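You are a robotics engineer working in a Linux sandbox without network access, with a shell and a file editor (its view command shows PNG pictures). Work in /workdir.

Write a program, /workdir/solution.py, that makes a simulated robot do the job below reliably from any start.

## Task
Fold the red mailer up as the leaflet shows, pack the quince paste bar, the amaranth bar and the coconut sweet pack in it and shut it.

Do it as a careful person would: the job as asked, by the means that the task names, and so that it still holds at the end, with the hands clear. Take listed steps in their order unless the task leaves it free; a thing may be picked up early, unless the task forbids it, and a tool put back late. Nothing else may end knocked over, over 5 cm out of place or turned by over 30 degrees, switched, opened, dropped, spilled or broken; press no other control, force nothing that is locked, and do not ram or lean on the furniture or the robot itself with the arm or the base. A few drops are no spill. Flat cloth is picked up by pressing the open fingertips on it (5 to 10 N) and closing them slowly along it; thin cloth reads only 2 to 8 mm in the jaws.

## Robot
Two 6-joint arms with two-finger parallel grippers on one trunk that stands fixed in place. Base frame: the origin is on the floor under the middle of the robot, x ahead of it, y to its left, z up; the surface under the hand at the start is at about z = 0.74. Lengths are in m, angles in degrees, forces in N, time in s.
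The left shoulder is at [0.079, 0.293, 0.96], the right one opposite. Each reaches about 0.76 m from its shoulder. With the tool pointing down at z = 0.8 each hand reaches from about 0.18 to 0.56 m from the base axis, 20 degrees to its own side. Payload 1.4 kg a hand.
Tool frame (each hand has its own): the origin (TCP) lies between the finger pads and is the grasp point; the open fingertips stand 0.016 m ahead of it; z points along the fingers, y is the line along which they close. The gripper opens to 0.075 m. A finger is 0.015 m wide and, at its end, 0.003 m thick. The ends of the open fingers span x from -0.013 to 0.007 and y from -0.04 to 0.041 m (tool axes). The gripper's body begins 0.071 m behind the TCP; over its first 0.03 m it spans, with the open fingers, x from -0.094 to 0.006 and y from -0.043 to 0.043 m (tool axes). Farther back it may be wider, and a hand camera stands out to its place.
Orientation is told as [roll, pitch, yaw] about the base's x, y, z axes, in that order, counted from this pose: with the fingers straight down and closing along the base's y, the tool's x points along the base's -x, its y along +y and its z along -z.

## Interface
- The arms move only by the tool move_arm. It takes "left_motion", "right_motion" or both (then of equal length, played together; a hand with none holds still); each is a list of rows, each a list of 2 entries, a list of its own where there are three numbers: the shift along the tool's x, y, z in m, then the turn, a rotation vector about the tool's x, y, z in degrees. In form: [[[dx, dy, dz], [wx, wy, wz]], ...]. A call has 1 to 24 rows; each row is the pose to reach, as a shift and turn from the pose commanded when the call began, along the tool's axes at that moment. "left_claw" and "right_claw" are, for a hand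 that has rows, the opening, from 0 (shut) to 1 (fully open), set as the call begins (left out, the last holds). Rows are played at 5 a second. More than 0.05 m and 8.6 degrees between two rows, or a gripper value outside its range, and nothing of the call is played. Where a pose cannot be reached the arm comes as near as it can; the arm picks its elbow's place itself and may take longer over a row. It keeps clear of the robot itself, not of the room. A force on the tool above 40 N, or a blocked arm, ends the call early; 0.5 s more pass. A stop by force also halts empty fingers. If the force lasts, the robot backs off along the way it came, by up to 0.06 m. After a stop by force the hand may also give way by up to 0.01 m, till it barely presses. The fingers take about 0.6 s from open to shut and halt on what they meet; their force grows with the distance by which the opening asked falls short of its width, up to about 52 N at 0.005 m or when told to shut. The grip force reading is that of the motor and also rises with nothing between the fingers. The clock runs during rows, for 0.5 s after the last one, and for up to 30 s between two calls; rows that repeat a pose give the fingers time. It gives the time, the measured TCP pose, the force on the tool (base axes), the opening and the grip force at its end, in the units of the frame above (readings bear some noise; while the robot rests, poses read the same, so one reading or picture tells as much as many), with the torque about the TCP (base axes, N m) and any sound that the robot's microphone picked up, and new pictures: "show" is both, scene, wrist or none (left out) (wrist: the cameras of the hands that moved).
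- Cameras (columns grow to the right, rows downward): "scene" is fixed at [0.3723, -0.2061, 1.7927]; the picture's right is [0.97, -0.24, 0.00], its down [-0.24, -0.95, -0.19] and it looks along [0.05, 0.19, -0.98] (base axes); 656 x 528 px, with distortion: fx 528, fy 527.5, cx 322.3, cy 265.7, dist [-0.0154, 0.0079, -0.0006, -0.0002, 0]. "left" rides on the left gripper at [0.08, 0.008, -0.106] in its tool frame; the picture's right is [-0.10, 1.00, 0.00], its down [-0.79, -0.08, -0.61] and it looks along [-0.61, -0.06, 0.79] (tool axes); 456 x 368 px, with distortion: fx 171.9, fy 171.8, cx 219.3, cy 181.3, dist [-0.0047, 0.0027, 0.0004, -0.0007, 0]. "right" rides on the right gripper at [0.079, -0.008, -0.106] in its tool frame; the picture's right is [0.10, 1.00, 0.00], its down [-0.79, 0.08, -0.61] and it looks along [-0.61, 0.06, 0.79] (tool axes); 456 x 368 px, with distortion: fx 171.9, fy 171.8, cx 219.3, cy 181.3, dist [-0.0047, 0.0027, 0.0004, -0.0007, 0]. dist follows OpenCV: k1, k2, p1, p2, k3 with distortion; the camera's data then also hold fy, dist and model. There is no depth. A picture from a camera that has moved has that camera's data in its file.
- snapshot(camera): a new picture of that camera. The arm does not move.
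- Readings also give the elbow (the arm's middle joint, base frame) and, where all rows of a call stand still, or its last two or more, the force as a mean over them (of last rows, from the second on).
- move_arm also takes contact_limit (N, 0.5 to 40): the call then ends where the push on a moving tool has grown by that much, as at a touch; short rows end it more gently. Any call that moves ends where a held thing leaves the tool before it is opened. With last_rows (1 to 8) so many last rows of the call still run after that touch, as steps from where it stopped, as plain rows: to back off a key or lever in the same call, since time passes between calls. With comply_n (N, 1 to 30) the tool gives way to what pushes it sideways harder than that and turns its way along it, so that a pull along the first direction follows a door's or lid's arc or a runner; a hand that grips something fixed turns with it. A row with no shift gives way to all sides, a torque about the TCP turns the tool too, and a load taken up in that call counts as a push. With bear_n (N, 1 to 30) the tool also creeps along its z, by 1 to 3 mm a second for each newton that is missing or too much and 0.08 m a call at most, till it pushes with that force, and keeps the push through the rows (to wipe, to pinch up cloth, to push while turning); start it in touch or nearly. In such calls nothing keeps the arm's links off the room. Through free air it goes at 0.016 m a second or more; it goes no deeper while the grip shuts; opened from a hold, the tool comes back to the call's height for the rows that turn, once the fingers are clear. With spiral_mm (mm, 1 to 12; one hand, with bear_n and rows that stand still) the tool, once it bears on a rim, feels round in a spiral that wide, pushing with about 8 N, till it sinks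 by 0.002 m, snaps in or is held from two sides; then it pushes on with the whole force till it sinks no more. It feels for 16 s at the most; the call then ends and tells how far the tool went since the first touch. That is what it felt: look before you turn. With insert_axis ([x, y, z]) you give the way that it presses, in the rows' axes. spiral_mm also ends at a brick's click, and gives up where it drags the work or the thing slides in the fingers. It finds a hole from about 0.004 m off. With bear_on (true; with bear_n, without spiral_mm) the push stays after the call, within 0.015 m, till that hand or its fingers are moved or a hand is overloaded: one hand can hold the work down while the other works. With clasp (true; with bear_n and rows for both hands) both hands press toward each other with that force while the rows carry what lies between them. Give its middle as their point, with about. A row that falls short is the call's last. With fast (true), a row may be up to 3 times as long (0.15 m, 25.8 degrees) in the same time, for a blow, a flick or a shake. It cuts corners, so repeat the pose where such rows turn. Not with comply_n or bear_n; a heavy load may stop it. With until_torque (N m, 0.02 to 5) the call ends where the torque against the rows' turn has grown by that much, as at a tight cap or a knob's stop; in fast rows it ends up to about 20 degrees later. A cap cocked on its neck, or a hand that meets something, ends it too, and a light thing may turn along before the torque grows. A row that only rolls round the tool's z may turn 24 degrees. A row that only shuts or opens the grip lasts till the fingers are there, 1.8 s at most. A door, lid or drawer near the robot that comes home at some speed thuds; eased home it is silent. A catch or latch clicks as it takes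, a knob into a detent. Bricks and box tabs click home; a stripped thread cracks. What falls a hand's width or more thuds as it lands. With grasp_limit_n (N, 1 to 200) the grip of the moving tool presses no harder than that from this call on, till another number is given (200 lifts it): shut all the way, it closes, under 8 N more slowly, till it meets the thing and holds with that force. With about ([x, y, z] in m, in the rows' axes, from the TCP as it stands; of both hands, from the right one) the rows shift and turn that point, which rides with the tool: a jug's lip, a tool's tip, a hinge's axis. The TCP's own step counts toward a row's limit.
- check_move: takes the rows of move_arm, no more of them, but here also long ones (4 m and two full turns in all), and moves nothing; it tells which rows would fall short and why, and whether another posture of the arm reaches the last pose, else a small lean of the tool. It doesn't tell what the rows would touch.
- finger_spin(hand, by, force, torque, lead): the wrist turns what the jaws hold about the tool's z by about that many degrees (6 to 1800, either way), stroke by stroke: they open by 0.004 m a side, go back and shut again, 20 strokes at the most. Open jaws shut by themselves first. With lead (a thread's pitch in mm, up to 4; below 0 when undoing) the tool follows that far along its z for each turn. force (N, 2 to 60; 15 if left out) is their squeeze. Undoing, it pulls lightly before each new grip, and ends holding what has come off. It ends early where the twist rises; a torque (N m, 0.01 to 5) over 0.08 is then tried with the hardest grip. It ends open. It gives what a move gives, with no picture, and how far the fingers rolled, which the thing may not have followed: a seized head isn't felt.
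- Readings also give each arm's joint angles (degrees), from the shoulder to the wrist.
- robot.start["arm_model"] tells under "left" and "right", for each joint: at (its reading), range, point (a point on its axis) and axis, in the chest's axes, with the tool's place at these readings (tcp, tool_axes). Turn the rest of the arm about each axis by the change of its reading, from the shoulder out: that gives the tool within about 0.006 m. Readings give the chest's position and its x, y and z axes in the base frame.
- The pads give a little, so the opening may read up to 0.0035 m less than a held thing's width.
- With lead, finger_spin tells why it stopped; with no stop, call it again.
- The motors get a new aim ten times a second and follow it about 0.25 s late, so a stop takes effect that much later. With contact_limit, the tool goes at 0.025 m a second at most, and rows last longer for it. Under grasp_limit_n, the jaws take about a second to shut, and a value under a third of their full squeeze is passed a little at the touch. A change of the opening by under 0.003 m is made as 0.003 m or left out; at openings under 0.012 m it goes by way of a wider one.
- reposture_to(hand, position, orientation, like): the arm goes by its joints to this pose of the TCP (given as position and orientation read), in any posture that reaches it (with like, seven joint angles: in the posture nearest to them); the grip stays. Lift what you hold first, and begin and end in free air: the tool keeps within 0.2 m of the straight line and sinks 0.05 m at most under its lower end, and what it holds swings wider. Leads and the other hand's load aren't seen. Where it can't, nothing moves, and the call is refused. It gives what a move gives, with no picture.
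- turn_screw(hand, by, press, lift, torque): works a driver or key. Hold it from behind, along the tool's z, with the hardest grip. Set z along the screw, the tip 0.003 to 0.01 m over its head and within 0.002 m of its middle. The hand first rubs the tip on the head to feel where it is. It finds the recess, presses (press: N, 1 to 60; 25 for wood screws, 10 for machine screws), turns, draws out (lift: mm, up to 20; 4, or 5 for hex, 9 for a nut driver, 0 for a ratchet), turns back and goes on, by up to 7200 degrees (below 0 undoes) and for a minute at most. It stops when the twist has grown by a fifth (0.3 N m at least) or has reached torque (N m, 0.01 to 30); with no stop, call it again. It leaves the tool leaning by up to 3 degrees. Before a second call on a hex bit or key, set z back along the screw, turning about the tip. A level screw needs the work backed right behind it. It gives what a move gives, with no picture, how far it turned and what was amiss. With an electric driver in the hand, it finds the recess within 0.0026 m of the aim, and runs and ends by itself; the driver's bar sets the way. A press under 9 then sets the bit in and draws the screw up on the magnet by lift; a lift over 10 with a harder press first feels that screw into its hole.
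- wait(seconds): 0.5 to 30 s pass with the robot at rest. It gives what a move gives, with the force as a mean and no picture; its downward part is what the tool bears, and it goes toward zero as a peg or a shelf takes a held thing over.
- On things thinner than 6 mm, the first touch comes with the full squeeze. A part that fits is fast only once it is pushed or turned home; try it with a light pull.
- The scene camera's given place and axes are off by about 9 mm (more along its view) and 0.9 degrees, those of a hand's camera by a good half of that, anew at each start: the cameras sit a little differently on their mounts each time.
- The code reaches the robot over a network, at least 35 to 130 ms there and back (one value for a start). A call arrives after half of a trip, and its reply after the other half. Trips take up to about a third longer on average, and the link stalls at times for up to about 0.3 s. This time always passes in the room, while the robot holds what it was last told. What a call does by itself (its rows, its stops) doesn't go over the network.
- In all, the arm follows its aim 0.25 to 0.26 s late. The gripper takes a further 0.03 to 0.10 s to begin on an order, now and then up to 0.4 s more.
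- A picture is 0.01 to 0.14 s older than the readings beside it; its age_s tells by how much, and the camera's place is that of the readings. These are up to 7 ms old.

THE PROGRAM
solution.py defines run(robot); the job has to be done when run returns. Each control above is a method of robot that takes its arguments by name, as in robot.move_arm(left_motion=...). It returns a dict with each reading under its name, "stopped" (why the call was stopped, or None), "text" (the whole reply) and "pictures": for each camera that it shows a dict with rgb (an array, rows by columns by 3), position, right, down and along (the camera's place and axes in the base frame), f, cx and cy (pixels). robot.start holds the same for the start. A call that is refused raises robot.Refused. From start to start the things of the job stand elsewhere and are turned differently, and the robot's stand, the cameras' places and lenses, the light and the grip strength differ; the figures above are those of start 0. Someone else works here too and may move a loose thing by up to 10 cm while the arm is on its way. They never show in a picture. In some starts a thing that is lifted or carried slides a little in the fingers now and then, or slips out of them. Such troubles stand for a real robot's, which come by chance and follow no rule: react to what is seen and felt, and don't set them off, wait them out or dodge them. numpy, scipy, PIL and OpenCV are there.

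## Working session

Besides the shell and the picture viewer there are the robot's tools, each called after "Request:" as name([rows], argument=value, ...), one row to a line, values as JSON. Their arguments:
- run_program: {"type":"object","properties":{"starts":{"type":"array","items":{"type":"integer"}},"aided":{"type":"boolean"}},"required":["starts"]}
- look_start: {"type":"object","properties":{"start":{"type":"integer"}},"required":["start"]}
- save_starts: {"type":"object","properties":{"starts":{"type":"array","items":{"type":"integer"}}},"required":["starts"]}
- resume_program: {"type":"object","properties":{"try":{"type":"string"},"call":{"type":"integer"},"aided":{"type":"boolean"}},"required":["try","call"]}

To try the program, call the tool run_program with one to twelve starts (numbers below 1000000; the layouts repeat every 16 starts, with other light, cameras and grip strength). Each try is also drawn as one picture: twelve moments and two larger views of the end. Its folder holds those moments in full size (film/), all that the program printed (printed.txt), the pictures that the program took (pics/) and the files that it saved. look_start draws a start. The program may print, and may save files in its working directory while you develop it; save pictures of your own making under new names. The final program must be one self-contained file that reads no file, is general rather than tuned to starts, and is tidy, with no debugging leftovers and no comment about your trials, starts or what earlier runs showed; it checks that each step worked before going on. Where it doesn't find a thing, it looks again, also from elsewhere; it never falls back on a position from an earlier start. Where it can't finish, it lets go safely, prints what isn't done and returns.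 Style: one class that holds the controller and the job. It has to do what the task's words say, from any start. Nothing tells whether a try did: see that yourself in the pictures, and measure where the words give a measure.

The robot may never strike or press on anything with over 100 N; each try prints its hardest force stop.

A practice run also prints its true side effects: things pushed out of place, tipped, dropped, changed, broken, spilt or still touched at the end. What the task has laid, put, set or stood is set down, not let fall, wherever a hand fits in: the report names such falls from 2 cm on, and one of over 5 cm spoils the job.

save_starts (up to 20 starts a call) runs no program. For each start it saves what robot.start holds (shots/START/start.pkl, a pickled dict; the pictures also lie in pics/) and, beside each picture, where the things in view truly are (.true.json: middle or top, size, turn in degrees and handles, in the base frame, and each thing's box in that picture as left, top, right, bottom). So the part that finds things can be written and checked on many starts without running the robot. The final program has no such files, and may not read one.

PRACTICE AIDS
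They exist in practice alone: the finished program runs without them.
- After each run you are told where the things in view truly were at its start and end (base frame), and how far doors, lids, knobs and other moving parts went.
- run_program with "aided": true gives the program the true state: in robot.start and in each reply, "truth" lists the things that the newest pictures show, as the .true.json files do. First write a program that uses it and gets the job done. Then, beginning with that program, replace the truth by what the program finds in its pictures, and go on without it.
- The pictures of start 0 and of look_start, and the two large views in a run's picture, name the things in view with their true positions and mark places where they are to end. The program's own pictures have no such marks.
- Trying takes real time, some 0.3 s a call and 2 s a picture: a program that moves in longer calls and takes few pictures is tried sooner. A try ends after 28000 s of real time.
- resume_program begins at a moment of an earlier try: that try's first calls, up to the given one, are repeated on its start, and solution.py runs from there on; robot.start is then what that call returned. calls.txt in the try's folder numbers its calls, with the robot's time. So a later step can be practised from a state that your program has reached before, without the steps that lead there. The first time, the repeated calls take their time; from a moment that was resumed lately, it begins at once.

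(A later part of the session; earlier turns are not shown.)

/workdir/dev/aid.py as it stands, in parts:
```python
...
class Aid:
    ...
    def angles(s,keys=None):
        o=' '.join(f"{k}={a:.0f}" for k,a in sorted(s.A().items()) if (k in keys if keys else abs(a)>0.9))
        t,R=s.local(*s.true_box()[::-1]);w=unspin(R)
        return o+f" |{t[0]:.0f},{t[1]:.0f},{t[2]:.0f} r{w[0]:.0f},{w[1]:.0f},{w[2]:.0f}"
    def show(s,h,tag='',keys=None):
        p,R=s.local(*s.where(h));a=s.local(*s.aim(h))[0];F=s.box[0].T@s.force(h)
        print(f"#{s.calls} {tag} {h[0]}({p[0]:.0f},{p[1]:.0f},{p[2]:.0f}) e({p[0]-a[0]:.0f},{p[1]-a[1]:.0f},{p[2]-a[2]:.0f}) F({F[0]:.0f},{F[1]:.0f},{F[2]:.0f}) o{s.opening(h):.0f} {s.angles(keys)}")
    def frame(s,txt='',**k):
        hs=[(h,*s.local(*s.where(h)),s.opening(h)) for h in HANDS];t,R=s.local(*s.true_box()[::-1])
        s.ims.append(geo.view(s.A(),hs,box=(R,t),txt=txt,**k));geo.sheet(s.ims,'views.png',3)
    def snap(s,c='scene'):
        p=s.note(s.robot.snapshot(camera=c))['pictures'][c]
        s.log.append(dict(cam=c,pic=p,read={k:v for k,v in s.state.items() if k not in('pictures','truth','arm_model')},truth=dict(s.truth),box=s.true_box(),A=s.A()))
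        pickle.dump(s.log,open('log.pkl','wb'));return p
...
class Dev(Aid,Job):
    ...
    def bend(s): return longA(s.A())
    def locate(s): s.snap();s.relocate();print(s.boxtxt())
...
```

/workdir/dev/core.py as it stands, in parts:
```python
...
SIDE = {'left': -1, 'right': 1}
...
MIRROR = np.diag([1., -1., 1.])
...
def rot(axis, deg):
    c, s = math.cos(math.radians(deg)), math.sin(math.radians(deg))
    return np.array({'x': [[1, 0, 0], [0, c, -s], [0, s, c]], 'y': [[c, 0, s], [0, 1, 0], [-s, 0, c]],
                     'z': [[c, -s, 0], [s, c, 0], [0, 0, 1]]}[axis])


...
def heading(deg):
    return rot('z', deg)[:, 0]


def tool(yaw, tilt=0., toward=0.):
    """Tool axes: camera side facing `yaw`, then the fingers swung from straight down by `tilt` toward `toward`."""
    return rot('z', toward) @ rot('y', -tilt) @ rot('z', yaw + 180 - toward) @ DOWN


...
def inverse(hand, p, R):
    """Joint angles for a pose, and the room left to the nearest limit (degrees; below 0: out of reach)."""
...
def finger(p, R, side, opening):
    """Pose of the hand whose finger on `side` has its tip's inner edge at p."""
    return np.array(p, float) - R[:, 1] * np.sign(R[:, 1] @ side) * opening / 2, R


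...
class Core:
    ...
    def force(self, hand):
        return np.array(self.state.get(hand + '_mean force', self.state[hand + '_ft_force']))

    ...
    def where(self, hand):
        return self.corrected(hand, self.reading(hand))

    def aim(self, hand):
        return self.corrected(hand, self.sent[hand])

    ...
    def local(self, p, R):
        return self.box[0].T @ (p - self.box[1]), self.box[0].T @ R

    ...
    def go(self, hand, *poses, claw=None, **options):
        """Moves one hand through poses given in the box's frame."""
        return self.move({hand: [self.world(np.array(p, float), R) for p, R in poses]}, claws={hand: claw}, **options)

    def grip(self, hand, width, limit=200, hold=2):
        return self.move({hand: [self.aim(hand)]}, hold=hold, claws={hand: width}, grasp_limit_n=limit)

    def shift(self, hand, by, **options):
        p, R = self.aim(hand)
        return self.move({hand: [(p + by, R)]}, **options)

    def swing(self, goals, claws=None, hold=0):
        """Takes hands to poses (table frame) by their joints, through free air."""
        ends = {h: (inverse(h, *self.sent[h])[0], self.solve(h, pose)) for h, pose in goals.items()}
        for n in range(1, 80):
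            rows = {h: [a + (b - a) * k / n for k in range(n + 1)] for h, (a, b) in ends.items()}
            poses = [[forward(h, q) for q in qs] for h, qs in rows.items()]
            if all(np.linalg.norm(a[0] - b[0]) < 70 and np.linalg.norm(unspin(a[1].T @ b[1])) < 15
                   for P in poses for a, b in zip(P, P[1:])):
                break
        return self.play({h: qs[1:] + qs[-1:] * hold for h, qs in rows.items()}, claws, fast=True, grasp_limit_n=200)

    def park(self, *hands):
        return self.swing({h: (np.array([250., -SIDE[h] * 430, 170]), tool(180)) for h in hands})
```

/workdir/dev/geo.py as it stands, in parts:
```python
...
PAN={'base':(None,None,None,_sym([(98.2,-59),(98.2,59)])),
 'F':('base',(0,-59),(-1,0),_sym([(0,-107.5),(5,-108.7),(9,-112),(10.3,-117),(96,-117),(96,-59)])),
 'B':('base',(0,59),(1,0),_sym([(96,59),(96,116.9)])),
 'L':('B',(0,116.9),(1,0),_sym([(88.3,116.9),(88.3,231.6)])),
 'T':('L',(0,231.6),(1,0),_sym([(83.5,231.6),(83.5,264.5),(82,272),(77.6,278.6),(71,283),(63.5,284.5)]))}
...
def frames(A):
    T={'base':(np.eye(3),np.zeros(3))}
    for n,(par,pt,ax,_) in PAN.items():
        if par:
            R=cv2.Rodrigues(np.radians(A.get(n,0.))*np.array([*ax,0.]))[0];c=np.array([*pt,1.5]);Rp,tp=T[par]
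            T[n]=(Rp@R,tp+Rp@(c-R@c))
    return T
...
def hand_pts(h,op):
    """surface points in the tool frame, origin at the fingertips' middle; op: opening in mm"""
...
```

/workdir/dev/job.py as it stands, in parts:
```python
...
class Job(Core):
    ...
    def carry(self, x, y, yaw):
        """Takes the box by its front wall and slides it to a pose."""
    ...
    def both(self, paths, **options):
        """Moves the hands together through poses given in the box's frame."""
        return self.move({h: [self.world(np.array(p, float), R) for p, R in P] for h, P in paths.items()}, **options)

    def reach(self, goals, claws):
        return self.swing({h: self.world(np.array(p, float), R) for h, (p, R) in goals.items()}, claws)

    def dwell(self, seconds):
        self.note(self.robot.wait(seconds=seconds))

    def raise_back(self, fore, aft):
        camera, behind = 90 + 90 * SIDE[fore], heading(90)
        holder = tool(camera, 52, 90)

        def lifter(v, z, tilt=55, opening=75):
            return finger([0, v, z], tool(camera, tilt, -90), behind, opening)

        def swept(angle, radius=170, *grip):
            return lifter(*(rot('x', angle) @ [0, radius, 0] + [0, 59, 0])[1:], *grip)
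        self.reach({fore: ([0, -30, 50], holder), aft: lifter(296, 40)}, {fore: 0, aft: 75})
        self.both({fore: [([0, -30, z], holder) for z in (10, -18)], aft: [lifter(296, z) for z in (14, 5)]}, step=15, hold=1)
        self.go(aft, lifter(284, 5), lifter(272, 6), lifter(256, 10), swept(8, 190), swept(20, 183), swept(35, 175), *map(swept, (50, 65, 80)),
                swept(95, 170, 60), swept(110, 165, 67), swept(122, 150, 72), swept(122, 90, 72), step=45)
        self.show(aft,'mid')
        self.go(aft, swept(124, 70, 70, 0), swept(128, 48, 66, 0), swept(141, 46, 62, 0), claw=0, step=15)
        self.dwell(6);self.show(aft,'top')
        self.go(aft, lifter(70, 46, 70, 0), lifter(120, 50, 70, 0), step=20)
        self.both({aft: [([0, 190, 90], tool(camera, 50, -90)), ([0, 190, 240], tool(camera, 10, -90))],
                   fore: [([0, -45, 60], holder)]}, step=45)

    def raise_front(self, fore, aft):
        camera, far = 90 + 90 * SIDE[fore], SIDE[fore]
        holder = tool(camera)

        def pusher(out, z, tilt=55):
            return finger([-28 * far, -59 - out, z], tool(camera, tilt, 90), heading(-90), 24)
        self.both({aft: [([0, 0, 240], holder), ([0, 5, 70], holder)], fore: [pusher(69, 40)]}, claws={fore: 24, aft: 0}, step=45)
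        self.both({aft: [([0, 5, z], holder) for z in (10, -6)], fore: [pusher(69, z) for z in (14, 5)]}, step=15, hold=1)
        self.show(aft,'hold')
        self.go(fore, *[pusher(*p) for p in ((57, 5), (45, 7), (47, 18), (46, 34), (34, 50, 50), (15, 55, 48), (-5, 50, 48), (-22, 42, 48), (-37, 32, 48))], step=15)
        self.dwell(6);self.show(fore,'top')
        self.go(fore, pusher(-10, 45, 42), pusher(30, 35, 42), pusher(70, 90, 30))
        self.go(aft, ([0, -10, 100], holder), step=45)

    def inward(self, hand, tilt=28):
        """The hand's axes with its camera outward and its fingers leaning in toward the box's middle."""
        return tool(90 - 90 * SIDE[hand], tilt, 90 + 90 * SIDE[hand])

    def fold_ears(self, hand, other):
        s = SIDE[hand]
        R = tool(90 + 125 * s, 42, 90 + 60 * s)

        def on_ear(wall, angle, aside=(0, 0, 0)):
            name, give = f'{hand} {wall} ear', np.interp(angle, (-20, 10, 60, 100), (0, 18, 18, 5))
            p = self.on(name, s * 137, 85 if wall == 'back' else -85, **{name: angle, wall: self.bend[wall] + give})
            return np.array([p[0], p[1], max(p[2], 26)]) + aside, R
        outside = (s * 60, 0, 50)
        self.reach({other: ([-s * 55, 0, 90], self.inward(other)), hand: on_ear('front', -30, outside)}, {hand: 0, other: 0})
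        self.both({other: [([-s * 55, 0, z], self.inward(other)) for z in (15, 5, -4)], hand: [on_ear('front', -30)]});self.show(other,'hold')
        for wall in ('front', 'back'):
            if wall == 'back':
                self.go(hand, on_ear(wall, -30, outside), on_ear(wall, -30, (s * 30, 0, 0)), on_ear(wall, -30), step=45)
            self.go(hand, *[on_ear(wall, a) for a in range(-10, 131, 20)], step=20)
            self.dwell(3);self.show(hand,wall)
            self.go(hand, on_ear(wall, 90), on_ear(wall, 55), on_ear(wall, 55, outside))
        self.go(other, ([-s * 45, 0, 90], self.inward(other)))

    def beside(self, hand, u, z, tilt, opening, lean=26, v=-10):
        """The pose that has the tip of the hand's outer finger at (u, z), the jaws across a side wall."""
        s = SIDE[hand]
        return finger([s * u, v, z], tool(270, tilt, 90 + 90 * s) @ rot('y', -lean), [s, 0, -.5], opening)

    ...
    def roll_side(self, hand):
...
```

```bash
cd /workdir; cat > solution.py <<'E'
import sys,time
sys.path.insert(0,'/workdir/dev')
from aid import *
def run(robot):
    b=Dev(robot,F=72,B=71,L=7,T=11)
    K=['F','B','ro','rt','ri','rfe','rbe','lfe','lbe'];sh=b.show;b.show=lambda h,t='':sh(h,t,K)
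    p,R=b.local(*b.where('left'))
    b.go('left',(p,R),(p+[-20,0,60],R),claw=40);b.locate();b.show('left','free')
    H=tool(-3,38,-3)
    b.reach({'left':([-84,0,100],H)},{'left':75})
    b.go('left',([-84,0,68],H));b.snap('left');b.show('left','over');b.frame(az=-90)
    b.go('left',([-84,0,56],H),step=6);b.show('left','touch')
    b.go('left',([-84,0,50],H),claw=55,step=3);b.show('left','55')
    b.go('left',([-84,0,44],H),claw=36,step=3);b.show('left','36')
    b.go('left',([-84,0,36],H),claw=28,step=4);b.show('left','28');b.snap('left');b.frame(az=-90);b.frame(az=180)
    b.roll_side('right');b.snap('right');b.snap('left')
    b.go('right',b.beside('right',99,18,0,10),claw=0,grasp_limit_n=15,hold=5);b.show('right','15N');b.snap('left')
    b.grip('right',0,200,4);b.show('right','52N');b.snap('left');b.snap()
    b.grip('right',50,200,4);b.show('right','open');b.snap('left');b.snap()
E
```

```text
(no output)
```

Request:
resume_program(try="041_start12", call=129, aided=true)

```text
start 12: the program ran to its end; ended at 231 s after 26 calls; force stops 2, the hardest at 53 N; side effects: sweets box right inner is still touched; sweets box left front ear is still touched; picture: runs/042_start12/film.png
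truly, at the start (base frame, m): red mailer middle [0.386, 0.015, 0.741], turned -84.0 degrees; quince paste bar middle [0.333, 0.281, 0.75], turned -149.0 degrees; red mailer inside top [0.39, 0.016, 0.743], turned -84.0 degrees; amaranth bar middle [0.581, 0.278, 0.749], turned 22.0 degrees; coconut sweet pack middle [0.531, -0.208, 0.749], turned -17.0 degrees; red mailer right front ear middle [0.314, -0.115, 0.741], turned to -0.0 degrees (shut 90.0, open 0.0); red mailer right outer wall middle [0.401, -0.112, 0.741], turned to -0.0 degrees (shut 90.0, open 0.0); red mailer right wall top middle [0.404, -0.144, 0.741], turned to 0.0 degrees (shut 90.0, open 0.0); red mailer right inner wall middle [0.408, -0.175, 0.741], turned to 0.0 degrees (shut 90.0, open 0.0); red mailer front wall middle [0.299, 0.005, 0.741], turned to 0.0 degrees (shut 90.0, open 0.0); red mailer right back ear middle [0.486, -0.096, 0.741], turned to 0.0 degrees (shut 90.0, open 0.0); red mailer left front ear middle [0.287, 0.126, 0.741], turned to -0.0 degrees (shut 90.0, open 0.0); red mailer left inner wall middle [0.365, 0.206, 0.741], turned to 0.0 degrees (shut 90.0, open 0.0); red mailer left wall top middle [0.369, 0.174, 0.741], turned to 0.0 degrees (shut 90.0, open 0.0); red mailer left outer wall middle [0.372, 0.142, 0.741], turned to -0.0 degrees (shut 90.0, open 0.0); red mailer back wall middle [0.474, 0.025, 0.741], turned to -0.0 degrees (shut 90.0, open 0.0)
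truly, at the end (base frame, m): red mailer middle [0.407, 0.015, 0.741], turned -87.0 degrees; quince paste bar middle [0.333, 0.281, 0.75], turned -149.0 degrees; red mailer inside top [0.411, 0.015, 0.743], turned -87.0 degrees; amaranth bar middle [0.581, 0.278, 0.749], turned 22.0 degrees; coconut sweet pack middle [0.558, -0.218, 0.749], turned -44.0 degrees; red mailer right wall top middle [0.412, -0.084, 0.803], turned to 27.9 degrees (shut 90.0, open 0.0); red mailer right inner wall middle [0.411, -0.057, 0.793], turned to 91.5 degrees (shut 90.0, open 0.0); red mailer right front ear middle [0.376, -0.082, 0.772], turned to 89.1 degrees (shut 90.0, open 0.0); red mailer right outer wall middle [0.412, -0.084, 0.771], turned to 87.6 degrees (shut 90.0, open 0.0); red mailer left front ear middle [0.366, 0.106, 0.772], turned to 95.4 degrees (shut 90.0, open 0.0); red mailer right back ear middle [0.455, -0.078, 0.776], turned to 88.6 degrees (shut 90.0, open 0.0); red mailer left back ear middle [0.446, 0.119, 0.776], turned to 74.0 degrees (shut 90.0, open 0.0); red mailer front wall middle [0.345, 0.012, 0.77], turned to 83.8 degrees (shut 90.0, open 0.0); red mailer left outer wall middle [0.401, 0.142, 0.742], turned to 0.7 degrees (shut 90.0, open 0.0); red mailer left wall top middle [0.399, 0.175, 0.742], turned to -0.1 degrees (shut 90.0, open 0.0); red mailer back wall middle [0.475, 0.018, 0.769], turned to 71.7 degrees (shut 90.0, open 0.0)
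truly, parts that move: red mailer right front ear turns from 90 (shut) to 0 (open) degrees: -0 at the start, -0 to 101.8 on the way, 89.1 at the end; red mailer right outer wall turns from 90 (shut) to 0 (open) degrees: -0 at the start, -0.1 to 90.8 on the way, 87.6 at the end; red mailer right wall top turns from 90 (shut) to 0 (open) degrees: 0 at the start, 0 to 36.5 on the way, 27.9 at the end; red mailer right inner wall turns from 90 (shut) to 0 (open) degrees: 0 at the start, 0 to 110.9 on the way, 91.5 at the end; red mailer front wall turns from 90 (shut) to 0 (open) degrees: 0 at the start, 0 to 92.3 on the way, 83.8 at the end; red mailer right back ear turns from 90 (shut) to 0 (open) degrees: 0 at the start, 0 to 98.9 on the way, 88.6 at the end; red mailer left front ear turns from 90 (shut) to 0 (open) degrees: -0 at the start, -0 to 95.4 on the way, 95.4 at the end; red mailer left inner wall turns from 90 (shut) to 0 (open) degrees: 0 at the start, 0 to 0 on the way, 0 at the end
box 389,1 yaw -89.4
#3 free l(-74,-68,94) e(-1,-5,-4) F(1,0,-2) o40 B=70 F=79 lbe=74 lfe=77 rbe=74 rfe=76 ri=15 ro=41 rt=24 |0,0,0 r-0,-0,-0
#6 over l(-86,-4,63) e(-2,-4,-5) F(0,0,1) o74 B=70 F=79 lbe=74 lfe=77 rbe=74 rfe=76 ri=15 ro=41 rt=24 |-0,0,0 r-0,-0,-0
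#7 touch l(-81,-3,59) e(3,-3,3) F(-1,1,6) o74 B=70 F=80 lbe=74 lfe=85 rbe=74 rfe=76 ri=15 ro=41 rt=24 |0,0,0 r-0,-0,0
#8 55 l(-79,-4,56) e(5,-4,6) F(-1,-2,7) o54 B=70 F=87 lbe=76 lfe=89 rbe=74 rfe=82 ri=15 ro=40 rt=24 |0,2,0 r0,0,-0
#9 36 l(-78,-5,53) e(6,-5,9) F(-3,-1,10) o36 B=70 F=92 lbe=74 lfe=89 rbe=74 rfe=88 ri=15 ro=40 rt=24 |3,4,0 r0,-0,-1
#10 28 l(-75,-6,53) e(9,-6,17) F(-5,-0,14) o28 B=70 F=92 lbe=74 lfe=89 rbe=74 rfe=88 ri=15 ro=40 rt=24 |6,5,0 r0,-0,-1
#13 backed r(95,-2,85) e(6,8,1) F(15,-1,4) o75 B=70 F=92 lbe=74 lfe=89 rbe=93 rfe=90 ri=15 ro=90 rt=24 |4,9,0 r-0,-0,1
#14 rolled r(76,-6,50) e(3,4,2) F(5,-2,5) o52 B=70 F=92 lbe=74 lfe=92 rbe=95 rfe=95 ri=74 ro=91 rt=36 |4,10,0 r0,-0,1
#15 down r(83,-5,44) e(4,5,9) F(5,-6,25) o41 B=70 F=92 lbe=74 lfe=93 rbe=93 rfe=102 ri=96 ro=91 rt=26 |4,10,0 r0,-0,1
    > stopped in row 2 (right hand): the force on the tool passed its limit at 53 N (the readings are from after the stop); the commanded pose is now the measured one
#16 down r(82,-0,45) e(0,0,0) F(0,-1,8) o44 B=70 F=86 lbe=74 lfe=81 rbe=91 rfe=90 ri=101 ro=90 rt=22 |0,13,0 r-0,-0,1
    > stopped in row 3 (right hand): the force on the tool passed its limit at 45 N (the readings are from after the stop); the commanded pose is now the measured one
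#19 15N r(79,4,43) e(0,0,0) F(1,-1,14) o37 B=70 F=84 lbe=74 lfe=83 rbe=90 rfe=90 ri=106 ro=90 rt=20 |-3,16,0 r0,0,2
#21 52N r(79,4,44) e(0,-0,0) F(3,-2,10) o31 B=70 F=84 lbe=74 lfe=84 rbe=89 rfe=90 ri=111 ro=90 rt=19 |-5,16,0 r0,0,2
    > right hand out of reach, approached as far as the arm can: row 1 (row 1: the arm can't take that pose from this posture; short by 0.0 m and 4.0 degrees)
#24 open r(71,9,48) e(0,0,0) F(1,0,2) o50 B=72 F=84 lbe=74 lfe=95 rbe=89 rfe=89 ri=92 ro=88 rt=28 |-14,18,0 r0,0,2
```

```bash
cd /workdir/runs/042_start12/pics; ls; python3 -c "
import cv2,numpy as np,glob
fs=sorted(glob.glob('*left.png'))[:2]
ims=[cv2.resize(cv2.imread(f),None,fx=1.5,fy=1.5,interpolation=cv2.INTER_CUBIC) for f in fs]
v=cv2.imread('../views.png')[:340]
im=np.hstack(ims);v=cv2.copyMakeBorder(v,0,0,0,im.shape[1]-v.shape[1],0)
cv2.imwrite('/tmp/a.png',np.vstack([np.clip(im*1.5,0,255).astype(np.uint8),v]))"
```

```text
165_scene.json
165_scene.png
167_scene.json
167_scene.png
170_left.json
170_left.png
175_left.json
175_left.png
182_right.json
182_right.png
183_left.json
183_left.png
185_left.json
185_left.png
187_left.json
187_left.png
188_scene.json
188_scene.png
190_left.json
190_left.png
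191_scene.json
191_scene.png
```

View /tmp/a.png

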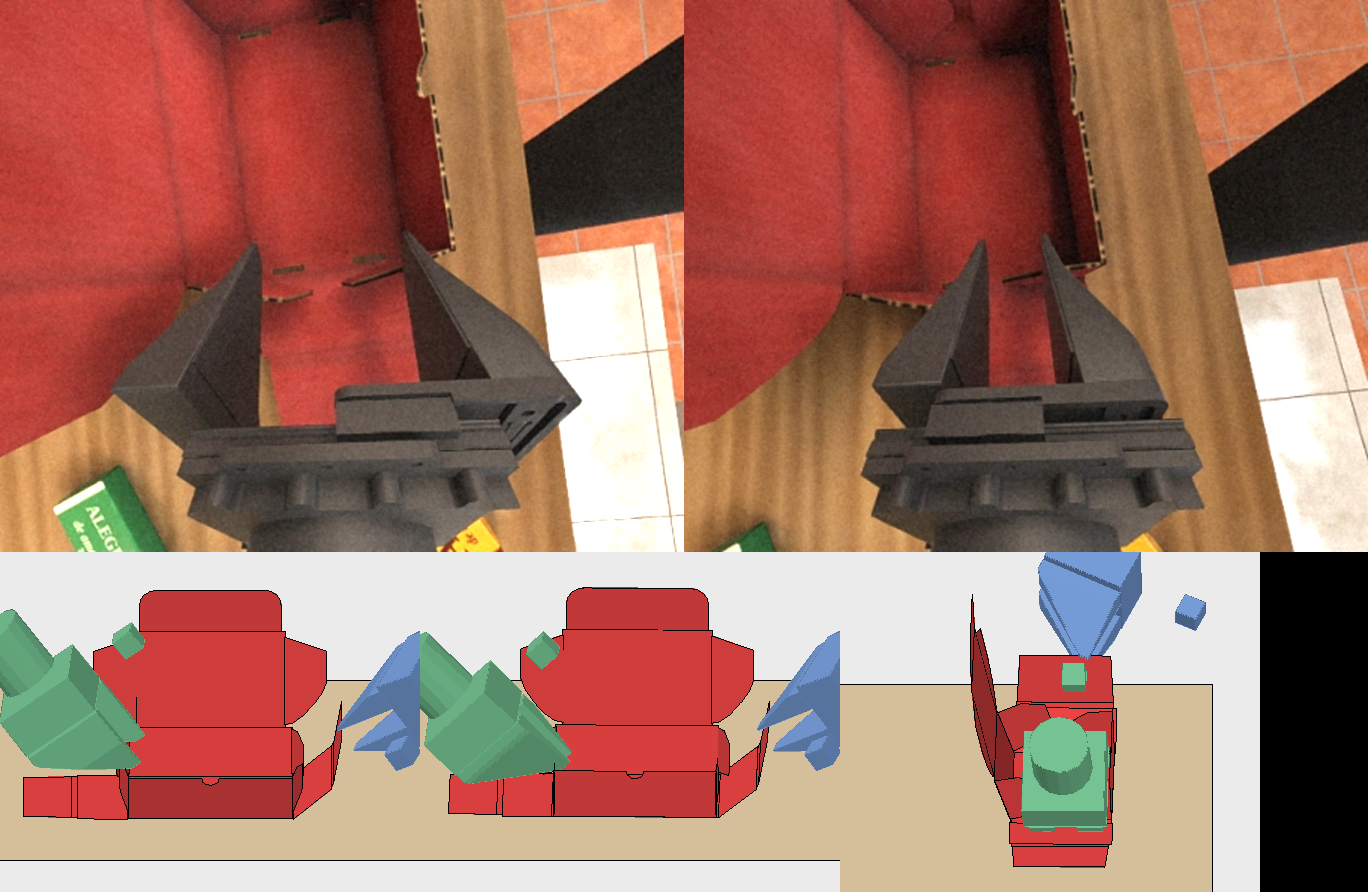

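```bash
cd /workdir; python3 - <<'E'
import re
s=open('dev/core.py').read()
s=s.replace('''    def swing(self, goals''','''    def press(self, hand, newtons, depth=30):
        """Pushes on along the fingers till they bear with about this force. Tells whether they do."""
        while depth > 0:
            axis = self.aim(hand)[1][:, 2]
            missing = newtons + self.force(hand) @ axis
            if missing < 2.5:
                return True
            step = min(6., missing / 3)
            self.shift(hand, step * axis, step=3.1)
            depth -= step
        return False

    def swing(self, goals''')
open('dev/core.py','w').write(s)
s=open('dev/job.py').read()
s=s.replace('''        self.go(aft, swept(124, 70, 70, 0), swept(128, 48, 66, 0), swept(141, 46, 62, 0), claw=0, step=15)
        self.dwell(6);self.show(aft,'top')
        self.go(aft, lifter(70, 46, 70, 0), lifter(120, 50, 70, 0), step=20)
''','''        self.go(aft, swept(124, 70, 70, 0), swept(128, 48, 66, 0), swept(141, 46, 50, 0), swept(152, 46, 34, 0), claw=0, step=15)
        self.show(aft,'soft')
        self.press(aft, 28);self.show(aft,'deep');self.show(fore)
        self.dwell(10);self.show(aft,'top');self.frame(az=0)
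        self.go(aft, swept(135, 44, 45, 0), lifter(50, 44, 55, 0), lifter(70, 46, 70, 0), lifter(120, 50, 70, 0), step=20);self.show(aft,'off')
''')
s=s.replace("holder = tool(camera, 52, 90)","holder = tool(camera, 53, 90)").replace("[0, -30, 50], holder","[0, -36, 50], holder").replace("([0, -30, z], holder) for z in (10, -18)","([0, -36, z], holder) for z in (10, -18)").replace("[0, -45, 60], holder","[0, -55, 60], holder")
s=s.replace('''(-22, 42, 48), (-37, 32, 48))], step=15)
        self.dwell(6);self.show(fore,'top')
        self.go(fore, pusher(-10, 45, 42), pusher(30, 35, 42), pusher(70, 90, 30))
''','''(-22, 42, 48))], step=15)
        self.go(fore, *[([-28 * far, -59 + out, z], tool(camera, 40, 90)) for out, z in ((34, 35), (44, 24))], claw=0, step=6)
        self.show(fore,'soft')
        self.press(fore, 28);self.show(fore,'deep');self.show(aft)
        self.dwell(10);self.show(fore,'top');self.frame(az=0)
        self.go(fore, *[([-28 * far, -59 + out, z], tool(camera, 40, 90)) for out, z in ((30, 36), (10, 44), (-25, 44), (-70, 90))], step=20)
        self.show(fore,'off')
''')
s=s.replace("([0, 0, 240], holder), ([0, 5, 70], holder)","([0, -10, 240], holder), ([0, 0, 70], holder)").replace("[([0, 5, z], holder) for z in (10, -6)]","[([0, 8, z], holder) for z in (10, -6)]")
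open('dev/job.py','w').write(s)
E
cat runs/038_start12/solution.py
cat > solution.py <<'E'
import sys,time
sys.path.insert(0,'/workdir/dev')
from aid import *
def run(robot):
    b=Dev(robot,F=10,T=9)
    b.raise_back('right','left');b.locate();print(b.angles())
    b.raise_front('right','left');b.park('left','right');b.locate();print(b.angles())
E
```

```text
import sys,time
sys.path.insert(0,'/workdir/dev')
from aid import *
def run(robot):
    b=Dev(robot)
    b.raise_back('right','left');b.locate();print(b.angles())
    if b.A()['B']<50: return
    b.raise_front('right','left');b.locate();print(b.angles())
    if b.A()['F']<50: return
    b.carry(380,0,-90);print(b.angles())
    b.park('left','right');b.locate()
    b.fold_ears('right','left');b.locate()
    b.fold_ears('left','right')
    b.park('left','right');b.locate();print(b.angles())
```

Request:
resume_program(try="028_start12", call=71, aided=true)

```text
start 12: the program ran to its end; ended at 157 s after 31 calls; force stops 0; side effects: none; picture: runs/043_start12/film.png
truly, at the start (base frame, m): red mailer middle [0.386, 0.015, 0.741], turned -84.0 degrees; quince paste bar middle [0.333, 0.281, 0.75], turned -149.0 degrees; red mailer inside top [0.39, 0.016, 0.743], turned -84.0 degrees; amaranth bar middle [0.581, 0.278, 0.749], turned 22.0 degrees; coconut sweet pack middle [0.531, -0.208, 0.749], turned -17.0 degrees; red mailer right front ear middle [0.314, -0.115, 0.741], turned to -0.0 degrees (shut 90.0, open 0.0); red mailer right outer wall middle [0.401, -0.112, 0.741], turned to -0.0 degrees (shut 90.0, open 0.0); red mailer right wall top middle [0.404, -0.144, 0.741], turned to 0.0 degrees (shut 90.0, open 0.0); red mailer right inner wall middle [0.408, -0.175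, 0.741], turned to 0.0 degrees (shut 90.0, open 0.0); red mailer front wall middle [0.299, 0.005, 0.741], turned to 0.0 degrees (shut 90.0, open 0.0); red mailer right back ear middle [0.486, -0.096, 0.741], turned to 0.0 degrees (shut 90.0, open 0.0); red mailer left front ear middle [0.287, 0.126, 0.741], turned to -0.0 degrees (shut 90.0, open 0.0); red mailer left inner wall middle [0.365, 0.206, 0.741], turned to 0.0 degrees (shut 90.0, open 0.0); red mailer left wall top middle [0.369, 0.174, 0.741], turned to 0.0 degrees (shut 90.0, open 0.0); red mailer left outer wall middle [0.372, 0.142, 0.741], turned to -0.0 degrees (shut 90.0, open 0.0); red mailer back wall middle [0.474, 0.025, 0.741], turned to -0.0 degrees (shut 90.0, open 0.0)
truly, at the end (base frame, m): red mailer middle [0.432, 0.157, 0.749], turned 9.0 degrees; quince paste bar middle [0.333, 0.281, 0.75], turned -149.0 degrees; red mailer inside top [0.431, 0.161, 0.751], turned 9.0 degrees; amaranth bar middle [0.58, 0.28, 0.749], turned 21.0 degrees; coconut sweet pack middle [0.558, -0.218, 0.749], turned -44.0 degrees; red mailer left lid wing middle [0.306, 0.213, 0.858], turned to 0.1 degrees (shut 90.0, open 0.0); red mailer tuck flap middle [0.41, 0.222, 0.937], turned to 58.0 degrees (shut 90.0, open 0.0); red mailer lid middle [0.413, 0.231, 0.863], turned to -4.5 degrees (shut 90.0, open 0.0); red mailer left back ear middle [0.303, 0.215, 0.768], turned to -35.9 degrees (shut 90.0, open 0.0); red mailer back wall middle [0.42, 0.218, 0.778], turned to 83.7 degrees (shut 90.0, open 0.0); red mailer right lid wing middle [0.52, 0.248, 0.871], turned to 0.5 degrees (shut 90.0, open 0.0); red mailer left outer wall middle [0.306, 0.137, 0.743], turned to 2.1 degrees (shut 90.0, open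 0.0); red mailer left wall top middle [0.274, 0.132, 0.742], turned to 0.9 degrees (shut 90.0, open 0.0); red mailer left inner wall middle [0.243, 0.127, 0.742], turned to 0.7 degrees (shut 90.0, open 0.0); red mailer right back ear middle [0.532, 0.252, 0.782], turned to -36.1 degrees (shut 90.0, open 0.0); red mailer left front ear middle [0.326, 0.053, 0.747], turned to 0.9 degrees (shut 90.0, open 0.0)
truly, parts that move: red mailer right front ear turns from 90 (shut) to 0 (open) degrees: -0 at the start, -0 to 0.2 on the way, 0.2 at the end; red mailer right outer wall turns from 90 (shut) to 0 (open) degrees: -0 at the start, -0 to 0.7 on the way, 0.2 at the end; red mailer right wall top turns from 90 (shut) to 0 (open) degrees: 0 at the start, 0 to 0 on the way, 0 at the end; red mailer right inner wall turns from 90 (shut) to 0 (open) degrees: 0 at the start, 0 to 0 on the way, 0 at the end; red mailer front wall turns from 90 (shut) to 0 (open) degrees: 0 at the start, 0 to 11.7 on the way, 11.7 at the end; red mailer right back ear turns from 90 (shut) to 0 (open) degrees: 0 at the start, -78.8 to 0 on the way, -36.1 at the end; red mailer left front ear turns from 90 (shut) to 0 (open) degrees: -0 at the start, -0 to 0.9 on the way, 0.9 at the end; red mailer left inner wall turns from 90 (shut) to 0 (open) degrees: 0 at the start, 0 to 0.7 on the way, 0.7 at the end
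#4 mid l(-1,-1,117) e(-1,-1,5) F(-5,1,5) o75 B=116 F=10 L=18 T=11 |-0,-0,0 r-0,0,-0
#5 soft l(-3,11,36) e(-3,-7,15) F(-3,5,10) o0 B=143 F=10 L=7 T=11 lbe=-17 rbe=-17 |0,-1,0 r-0,-0,-0
#12 deep l(-5,0,19) e(-5,-3,20) F(-2,15,23) o0 B=162 F=10 L=-20 T=11 lbe=-79 rbe=-79 |0,-1,0 r-0,-0,-0
#12  r(-2,-30,1) e(-2,6,19) F(1,-2,10) o0 B=162 F=10 L=-20 T=11 lbe=-79 rbe=-79 |0,-1,0 r-0,-0,-0
#13 top l(-5,0,19) e(-5,-3,20) F(-0,13,22) o0 B=162 F=10 L=-20 T=11 lbe=-79 rbe=-79 |0,-1,0 r-0,-0,-0
#14 off l(-1,118,50) e(-1,-2,0) F(-3,-0,1) o0 B=99 F=10 L=-3 T=11 lbe=-45 rbe=-45 |0,-1,0 r-0,0,-0
box 384,-60 yaw -8.4
B=99 F=10 L=-3 T=11 lbe=-45 rbe=-45 |0,0,0 r-0,0,0
#18 hold l(-2,6,3) e(-2,-2,9) F(-2,2,10) o0 B=83 F=10 L=-3 T=120 lbe=-44 rbe=-44 |4,8,0 r-0,0,0
#20 soft r(-30,-17,25) e(-2,-2,1) F(-2,-2,2) o0 B=83 F=12 L=-3 T=120 lbe=-44 rbe=-44 |4,8,0 r-0,0,0
#26 deep r(-27,3,10) e(1,-1,9) F(-4,-17,17) o0 B=83 F=12 L=-3 T=120 lbe=-44 rbe=-44 |5,11,0 r-0,0,0
#26  l(-3,7,3) e(-3,-1,9) F(3,6,10) o0 B=83 F=12 L=-3 T=120 lbe=-44 rbe=-44 |5,11,0 r-0,0,0
#27 top r(-27,4,10) e(1,-0,9) F(-3,-17,16) o0 B=83 F=12 L=-3 T=120 lbe=-44 rbe=-44 |5,12,0 r-0,0,0
#28 off r(-28,-130,89) e(-0,-1,-1) F(3,0,-2) o0 B=83 F=12 L=-3 T=120 lbe=-44 rbe=-44 |5,12,0 r-0,0,0
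box 432,157 yaw 9.3
B=84 F=12 L=-4 T=58 lbe=-36 lo=2 rbe=-36 |0,0,9 r-1,-4,-0
```

```bash
cd /workdir
cat > dev/chk.py <<'E'
"""clearance of hands+forearms from the mailer, table, trunk, each other (box frame)"""
from core import *
import geo
from scipy.spatial import cKDTree
def ring(a,b,r,n=5):
    d=(b-a)/np.linalg.norm(b-a);e=np.cross(d,[.3,.5,.81]);e/=np.linalg.norm(e);f=np.cross(d,e)
    return [a+(b-a)*k+r*(e*np.cos(t)+f*np.sin(t)) for k in np.linspace(0,1,n) for t in np.arange(0,6.28,.6)]
_H={}
def body(h,p,R,op,box):
    pw,Rw=box[0]@p+box[1],box[0]@R
    q,room=inverse(h,pw,Rw);M=MIRROR if h=='left' else np.eye(3)
    turn=rot('z',q[0]);sh=np.array([60,-300,220.])
    el=sh+turn@([20,0,0]+rot('y',q[1])@[0,0,264]);j4=el+turn@rot('y',q[1]+q[2]-90)@[245,0,60]
    j5=j4+turn@rot('y',q[1]+q[2]+q[3]-180)@[0,0,-74]
    arm=np.array(ring(j5,j4,35,4)+ring(j4,el,35,14))@M
    if (h,op) not in _H: _H[h,op]=geo.hand_pts(h,op)
    P,L=_H[h,op]
    return np.vstack([P@R.T+p,(arm-box[1])@box[0]]),np.r_[L,['arm']*len(arm)],q,room
def gaps(A,h,p,R,op,box,other=None,skip=(),tipfree=12):
    p=np.array(p,float);W,L,q,room=body(h,p,R,op,box);out={}
    far=((p-W)@R[:,2]>tipfree)|(L=='arm')|(L=='cam');Wf,Lf=W[far],L[far]
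    i=Wf[:,2].argmin();out['table']=(Wf[i,2],Lf[i])
    X=W@box[0].T+box[1];d=np.hypot(np.maximum(X[:,0]-150,0),np.maximum(abs(X[:,2]-150)-30,0))+np.maximum(abs(X[:,1])-400,0);i=d.argmin();out['trunk']=(d[i],L[i])
    for n,(Rn,tn) in geo.frames(A).items():
        if n in skip: continue
        Q=(Wf-tn)@Rn;k=np.where(abs(Q[:,2]-1.5)<45)[0]
        if not len(k): continue
        Q=Q[k];O=np.array(geo.PAN[n][3],float);a=O;b=np.roll(O,-1,0);e=b-a
        w=Q[:,None,:2]-a;t=np.clip((w*e).sum(2)/(e*e).sum(1),0,1);d=np.linalg.norm(w-t[...,None]*e,axis=2).min(1)
        ins=(((a[:,1]>Q[:,1:2])!=(b[:,1]>Q[:,1:2]))&(w[...,0]<e[:,0]*w[...,1]/(e[:,1]+1e-9))).sum(1)%2==1
        D=np.hypot(np.where(ins,0,d),Q[:,2]-1.5)-1.5;i=D.argmin();out[n]=(D[i],Lf[k[i]])
    if other is not None:
        W2,L2,_,_=body(other[0],np.array(other[1],float),other[2],other[3],box)
        d,j=cKDTree(W2).query(W);i=d.argmin();out['hand']=(d[i],L[i]+'/'+L2[j[i]])
    out['room']=(room,str(q.round().astype(int)))
    return out
def txt(g,lim=15): return ' '.join(f"{k}:{d:.0f}({l})" for k,(d,l) in g.items() if d<(lim if k not in('hand','trunk') else 40))
def BOX(x,y,yaw): return rot('z',yaw),np.array([x,y,0.])
E
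cd dev; cat > /tmp/h1.py <<'E'
import sys;sys.path.insert(0,'/workdir/dev')
from chk import *
box=BOX(400,-60,0)
res=[]
for cam in (180,150,120,210,30,15):
 for tilt,tow in ((0,0),(12,-90),(15,0),(25,0),(35,0),(25,-30),(35,-20),(25,20)):
  for v in (-5,5,15):
    H=tool(cam,tilt,tow);p=[-25,v,3]
    m=[]
    for F,P in ((135,([-28,-22,38],tool(180,48,90),0)),(90,([-28,-60,52],tool(180,48,90),0))):
        A=dict(B=90,L=-12,T=11,F=F,lbe=-25,rbe=-25)
        g=gaps(A,'left',p,H,0,box,('right',*P),skip=('base',));g.pop('table')
        m.append(g)
    g={k:min(x[k] for x in m if k in x) for k in m[0]}
    res.append((min(d-(15 if k in('hand','trunk') else 0) for k,(d,l) in g.items()),cam,tilt,tow,v,txt(g,20)))
for r in sorted(res,reverse=True)[:14]: print(round(r[0]),*r[1:])
E
python3 /tmp/h1.py
```

```text
0 180 15 0 15 F:15(fin-1) B:16(fin+1) L:0(body) hand:15(body/fin+1)
0 180 0 0 15 F:16(fin-1) B:18(fin+1) L:1(body) rw:17(body) hand:15(body/fin+1) room:15([44 64 57 58 90 44])
0 15 15 0 15 F:-0(fin+1) B:15(body) L:0(body) lfe:-0(fin+1) lbe:17(body) lw:8(body) hand:15(body/fin+1) room:10([  57   48   95   29  103 -108])
-1 15 12 -90 5 F:5(fin+1) B:12(fin-1) L:-1(body) T:8(wrist) lfe:17(fin+1) lw:7(body) hand:17(fin+1/fin+1) room:4([  50   46   93   31   82 -114])
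-1 30 25 -30 15 F:-1(fin+1) B:0(body) L:-1(body) T:19(cam) lfe:3(fin+1) lbe:0(body) lw:0(body) hand:26(fin+1/fin+1)
-1 30 25 -30 5 F:-1(fin+1) B:2(body) L:-0(body) lfe:-0(fin+1) lbe:6(body) lw:0(body) hand:18(fin+1/fin+1)
-1 30 25 0 15 F:-1(fin+1) B:10(body) L:1(body) lfe:-1(fin+1) lbe:11(body) lo:13(fin-1) lw:4(body) hand:19(fin+1/fin+1)
-1 30 35 0 5 trunk:36(wrist) F:0(fin+1) B:9(body) L:9(body) lfe:-1(body) lbe:10(body) lo:1(fin-1) lt:11(body) li:11(body) lw:9(body) hand:15(fin+1/fin+1)
-1 180 35 0 15 F:9(fin-1) B:11(body) L:-1(body) T:18(body) lbe:19(body) lw:-1(body) hand:18(body/fin+1)
-1 15 12 -90 15 F:13(fin+1) B:2(fin-1) L:-1(body) T:-1(wrist) lfe:20(fin+1) lw:-0(body) hand:27(fin+1/fin+1) room:3([  49   45   96   30   82 -115])
-1 30 35 0 15 trunk:36(wrist) F:1(fin+1) B:3(body) L:1(body) lfe:-1(body) lbe:4(body) lo:1(fin-1) lt:11(body) li:11(body) lw:-1(body) hand:23(fin+1/fin+1)
-1 210 35 0 5 F:3(fin-1) B:8(body) L:-1(body) T:15(body) lfe:13(cam) lbe:10(body) lw:-1(body) hand:15(fin-1/fin+1)
-1 210 12 -90 15 B:-1(fin+1) L:-1(wrist) T:-1(wrist) rw:17(body) hand:29(fin-1/fin+1)
-1 180 25 0 15 F:12(fin-1) B:16(fin+1) L:-1(body) T:18(body) lw:8(body) hand:16(body/fin+1)
```

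```bash
cd /workdir/dev; cat > /tmp/h1.py <<'E'
import sys;sys.path.insert(0,'/workdir/dev')
from chk import *
for box in (BOX(400,-60,0),BOX(400,-60,-10)):
 for cam,tilt,tow,v in ((180,0,0,0),(180,15,0,0),(180,25,0,0),(180,25,0,5),(180,32,0,0),(180,25,10,5)):
    H=tool(cam,tilt,tow);p=[-25,v,3]
    m=[]
    for F,P in ((135,([-28,-22,38],tool(180,57,90),0)),(90,([-28,-60,52],tool(180,55,90),0))):
        A=dict(B=90,L=-12,T=11,F=F,lbe=-25,rbe=-25)
        g=gaps(A,'left',p,H,0,box,('right',*P),skip=('base',));g.pop('table')
        m.append(g)
    g={k:min(x[k] for x in m if k in x) for k in m[0]}
    print(cam,tilt,tow,v,txt(g,30))
E
python3 /tmp/h1.py
```

```text
180 0 0 0 F:3(fin-1) L:16(body) T:23(arm) rw:23(body) hand:8(fin-1/fin+1) room:10([45 68 51 62 90 45])
180 15 0 0 F:2(fin-1) B:27(body) L:15(body) hand:7(fin-1/fin+1)
180 25 0 0 F:-0(fin-1) B:21(body) L:13(body) lw:20(body) hand:7(fin-1/fin+1)
180 25 0 5 F:4(fin-1) B:19(body) L:9(body) T:28(body) lw:16(body) hand:11(fin-1/fin+1)
180 32 0 0 F:-0(fin-1) B:16(body) L:12(body) lfe:25(body) lbe:25(body) lw:15(body) hand:8(fin-1/fin+1)
180 25 10 5 F:1(fin-1) B:25(body) L:16(body) lw:23(body) hand:8(fin-1/fin+1)
180 0 0 0 F:3(fin-1) L:16(body) T:26(arm) rw:23(body) hand:8(fin-1/fin+1) room:9([45 69 49 62 90 35])
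180 15 0 0 F:2(fin-1) B:27(body) L:15(body) hand:7(fin-1/fin+1)
180 25 0 0 F:-0(fin-1) B:21(body) L:13(body) lw:20(body) hand:7(fin-1/fin+1)
180 25 0 5 F:4(fin-1) B:19(body) L:9(body) T:28(body) lw:16(body) hand:11(fin-1/fin+1)
180 32 0 0 F:-0(fin-1) B:16(body) L:12(body) lfe:25(body) lbe:25(body) lw:15(body) hand:8(fin-1/fin+1)
180 25 10 5 F:1(fin-1) B:25(body) L:16(body) lw:23(body) hand:8(fin-1/fin+1)
```

```bash
cd /workdir; python3 - <<'E'
s=open('dev/job.py').read()
a=s.index("    def raise_back");b=s.index("    def inward")
s=s[:a]+'''    def raise_back(self, fore, aft):
        camera, behind = 90 + 90 * SIDE[fore], heading(90)
        holder = tool(camera, 43, 90)

        def lifter(v, z, tilt=55, opening=75):
            return finger([0, v, z], tool(camera, tilt, -90), behind, opening)

        def swept(angle, radius=170, *grip):
            return lifter(*(rot('x', angle) @ [0, radius, 0] + [0, 59, 0])[1:], *grip)
        self.reach({fore: ([0, -30, 50], holder), aft: lifter(296, 40)}, {fore: 0, aft: 75})
        self.both({fore: [([0, -30, z], holder) for z in (10, -14)], aft: [lifter(296, z) for z in (14, 5)]}, step=15, hold=1)
        self.go(aft, lifter(284, 5), lifter(272, 6), lifter(256, 10), swept(8, 190), swept(20, 183), swept(35, 175), *map(swept, (50, 65, 80)),
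                swept(95, 170, 60), swept(108, 160, 67), swept(114, 135, 72), swept(116, 90, 72), step=45)
        self.show(aft,'mid');self.show(fore)
        self.go(aft, swept(120, 70, 70, 0), swept(128, 50, 66, 0), swept(141, 47, 50, 0), swept(158, 46, 34, 0), claw=0, step=15)
        for _ in range(6):
            self.show(aft,'deep')
            (p, R), high = self.aim(aft), self.where(aft)[0][2] - 27.5
            if high < 1 or np.linalg.norm(self.force(aft)) > 31:
                break
            self.shift(aft, min(6., 1.8 * high) * R[:, 2], step=3.1)
        self.dwell(10);self.show(aft,'top');self.frame(az=0)
        self.go(aft, swept(135, 44, 45, 0), lifter(50, 44, 55, 0), lifter(70, 46, 70, 0), lifter(120, 50, 70, 0), step=20);self.show(aft,'off')
        self.both({aft: [([0, 190, 90], tool(camera, 50, -90)), ([0, 190, 245], tool(camera, 10, -90))],
                   fore: [([0, -45, 60], holder)]}, step=45)

    def raise_front(self, fore, aft):
        camera, far = 90 + 90 * SIDE[fore], SIDE[fore]
        holder = tool(camera, 15, camera + 180)

        def pusher(out, z, tilt=55, opening=24):
            return finger([-28 * far, -59 - out, z], tool(camera, tilt, 90), heading(-90), opening)
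        self.both({aft: [([-25 * far, -20, 245], holder), ([-25 * far, -20, 70], holder)], fore: [pusher(69, 40)]}, claws={fore: 24, aft: 0}, step=45)
        self.both({aft: [([-25 * far, 6, z], holder) for z in (10, -6)], fore: [pusher(69, z) for z in (14, 5)]}, step=15, hold=1)
        self.show(aft,'hold')
        self.go(fore, *[pusher(*p) for p in ((57, 5), (45, 7), (47, 18), (46, 34), (34, 50, 50), (15, 55, 50))], step=15)
        self.go(fore, *[pusher(out, z, 56, 0) for out, z in ((-3, 51), (-22, 44), (-39, 33))], claw=0, step=10)
        self.dwell(4);self.show(fore,'top')
        self.go(fore, *[pusher(out, z, 56, 0) for out, z in ((-10, 45), (30, 38), (70, 90))])
        self.go(aft, ([-25 * far, -20, 90], holder), ([-25 * far, -20, 245], holder), step=45)

'''+s[b:]
s=s.replace('''        outside = (s * 60, 0, 50)
        self.reach({other: ([-s * 55, 0, 90], self.inward(other)), hand: on_ear('front', -30, outside)}''','''        outside = (s * 60, 0, 50)
        self.reach({other: ([-s * 55, 0, 90], self.inward(other)), hand: on_ear('front', -30, outside)}''')
s=s.replace('''            if wall == 'back':
                self.go(hand, on_ear(wall, -30, outside), on_ear(wall, -30, (s * 30, 0, 0)), on_ear(wall, -30), step=45)
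            self.go(hand, *[on_ear(wall, a) for a in range(-10, 131, 20)], step=20)''','''            first = min(0, self.bend[f'{hand} {wall} ear']) - 30
            if wall == 'back':
                self.go(hand, on_ear(wall, first, outside), on_ear(wall, first, (s * 30, 0, 0)), on_ear(wall, first), step=45)
            self.go(hand, *[on_ear(wall, a) for a in np.linspace(first, 130, 9)[1:]], step=20)''')
open('dev/job.py','w').write(s)
E
cat > solution.py <<'E'
import sys,time
sys.path.insert(0,'/workdir/dev')
from aid import *
def run(robot):
    b=Dev(robot,F=10,T=9)
    b.raise_back('right','left');b.locate();print(b.angles())
    if not 80<b.A()['B']<98: return
    b.raise_front('right','left');b.locate();print(b.angles())
    if b.A()['F']<50: return
    b.carry(380,0,-90);print(b.angles())
    b.park('left','right');b.locate()
    b.fold_ears('right','left');b.locate()
    b.fold_ears('left','right')
    b.park('left','right');b.locate();print(b.angles())
E
```

```text
(no output)
```

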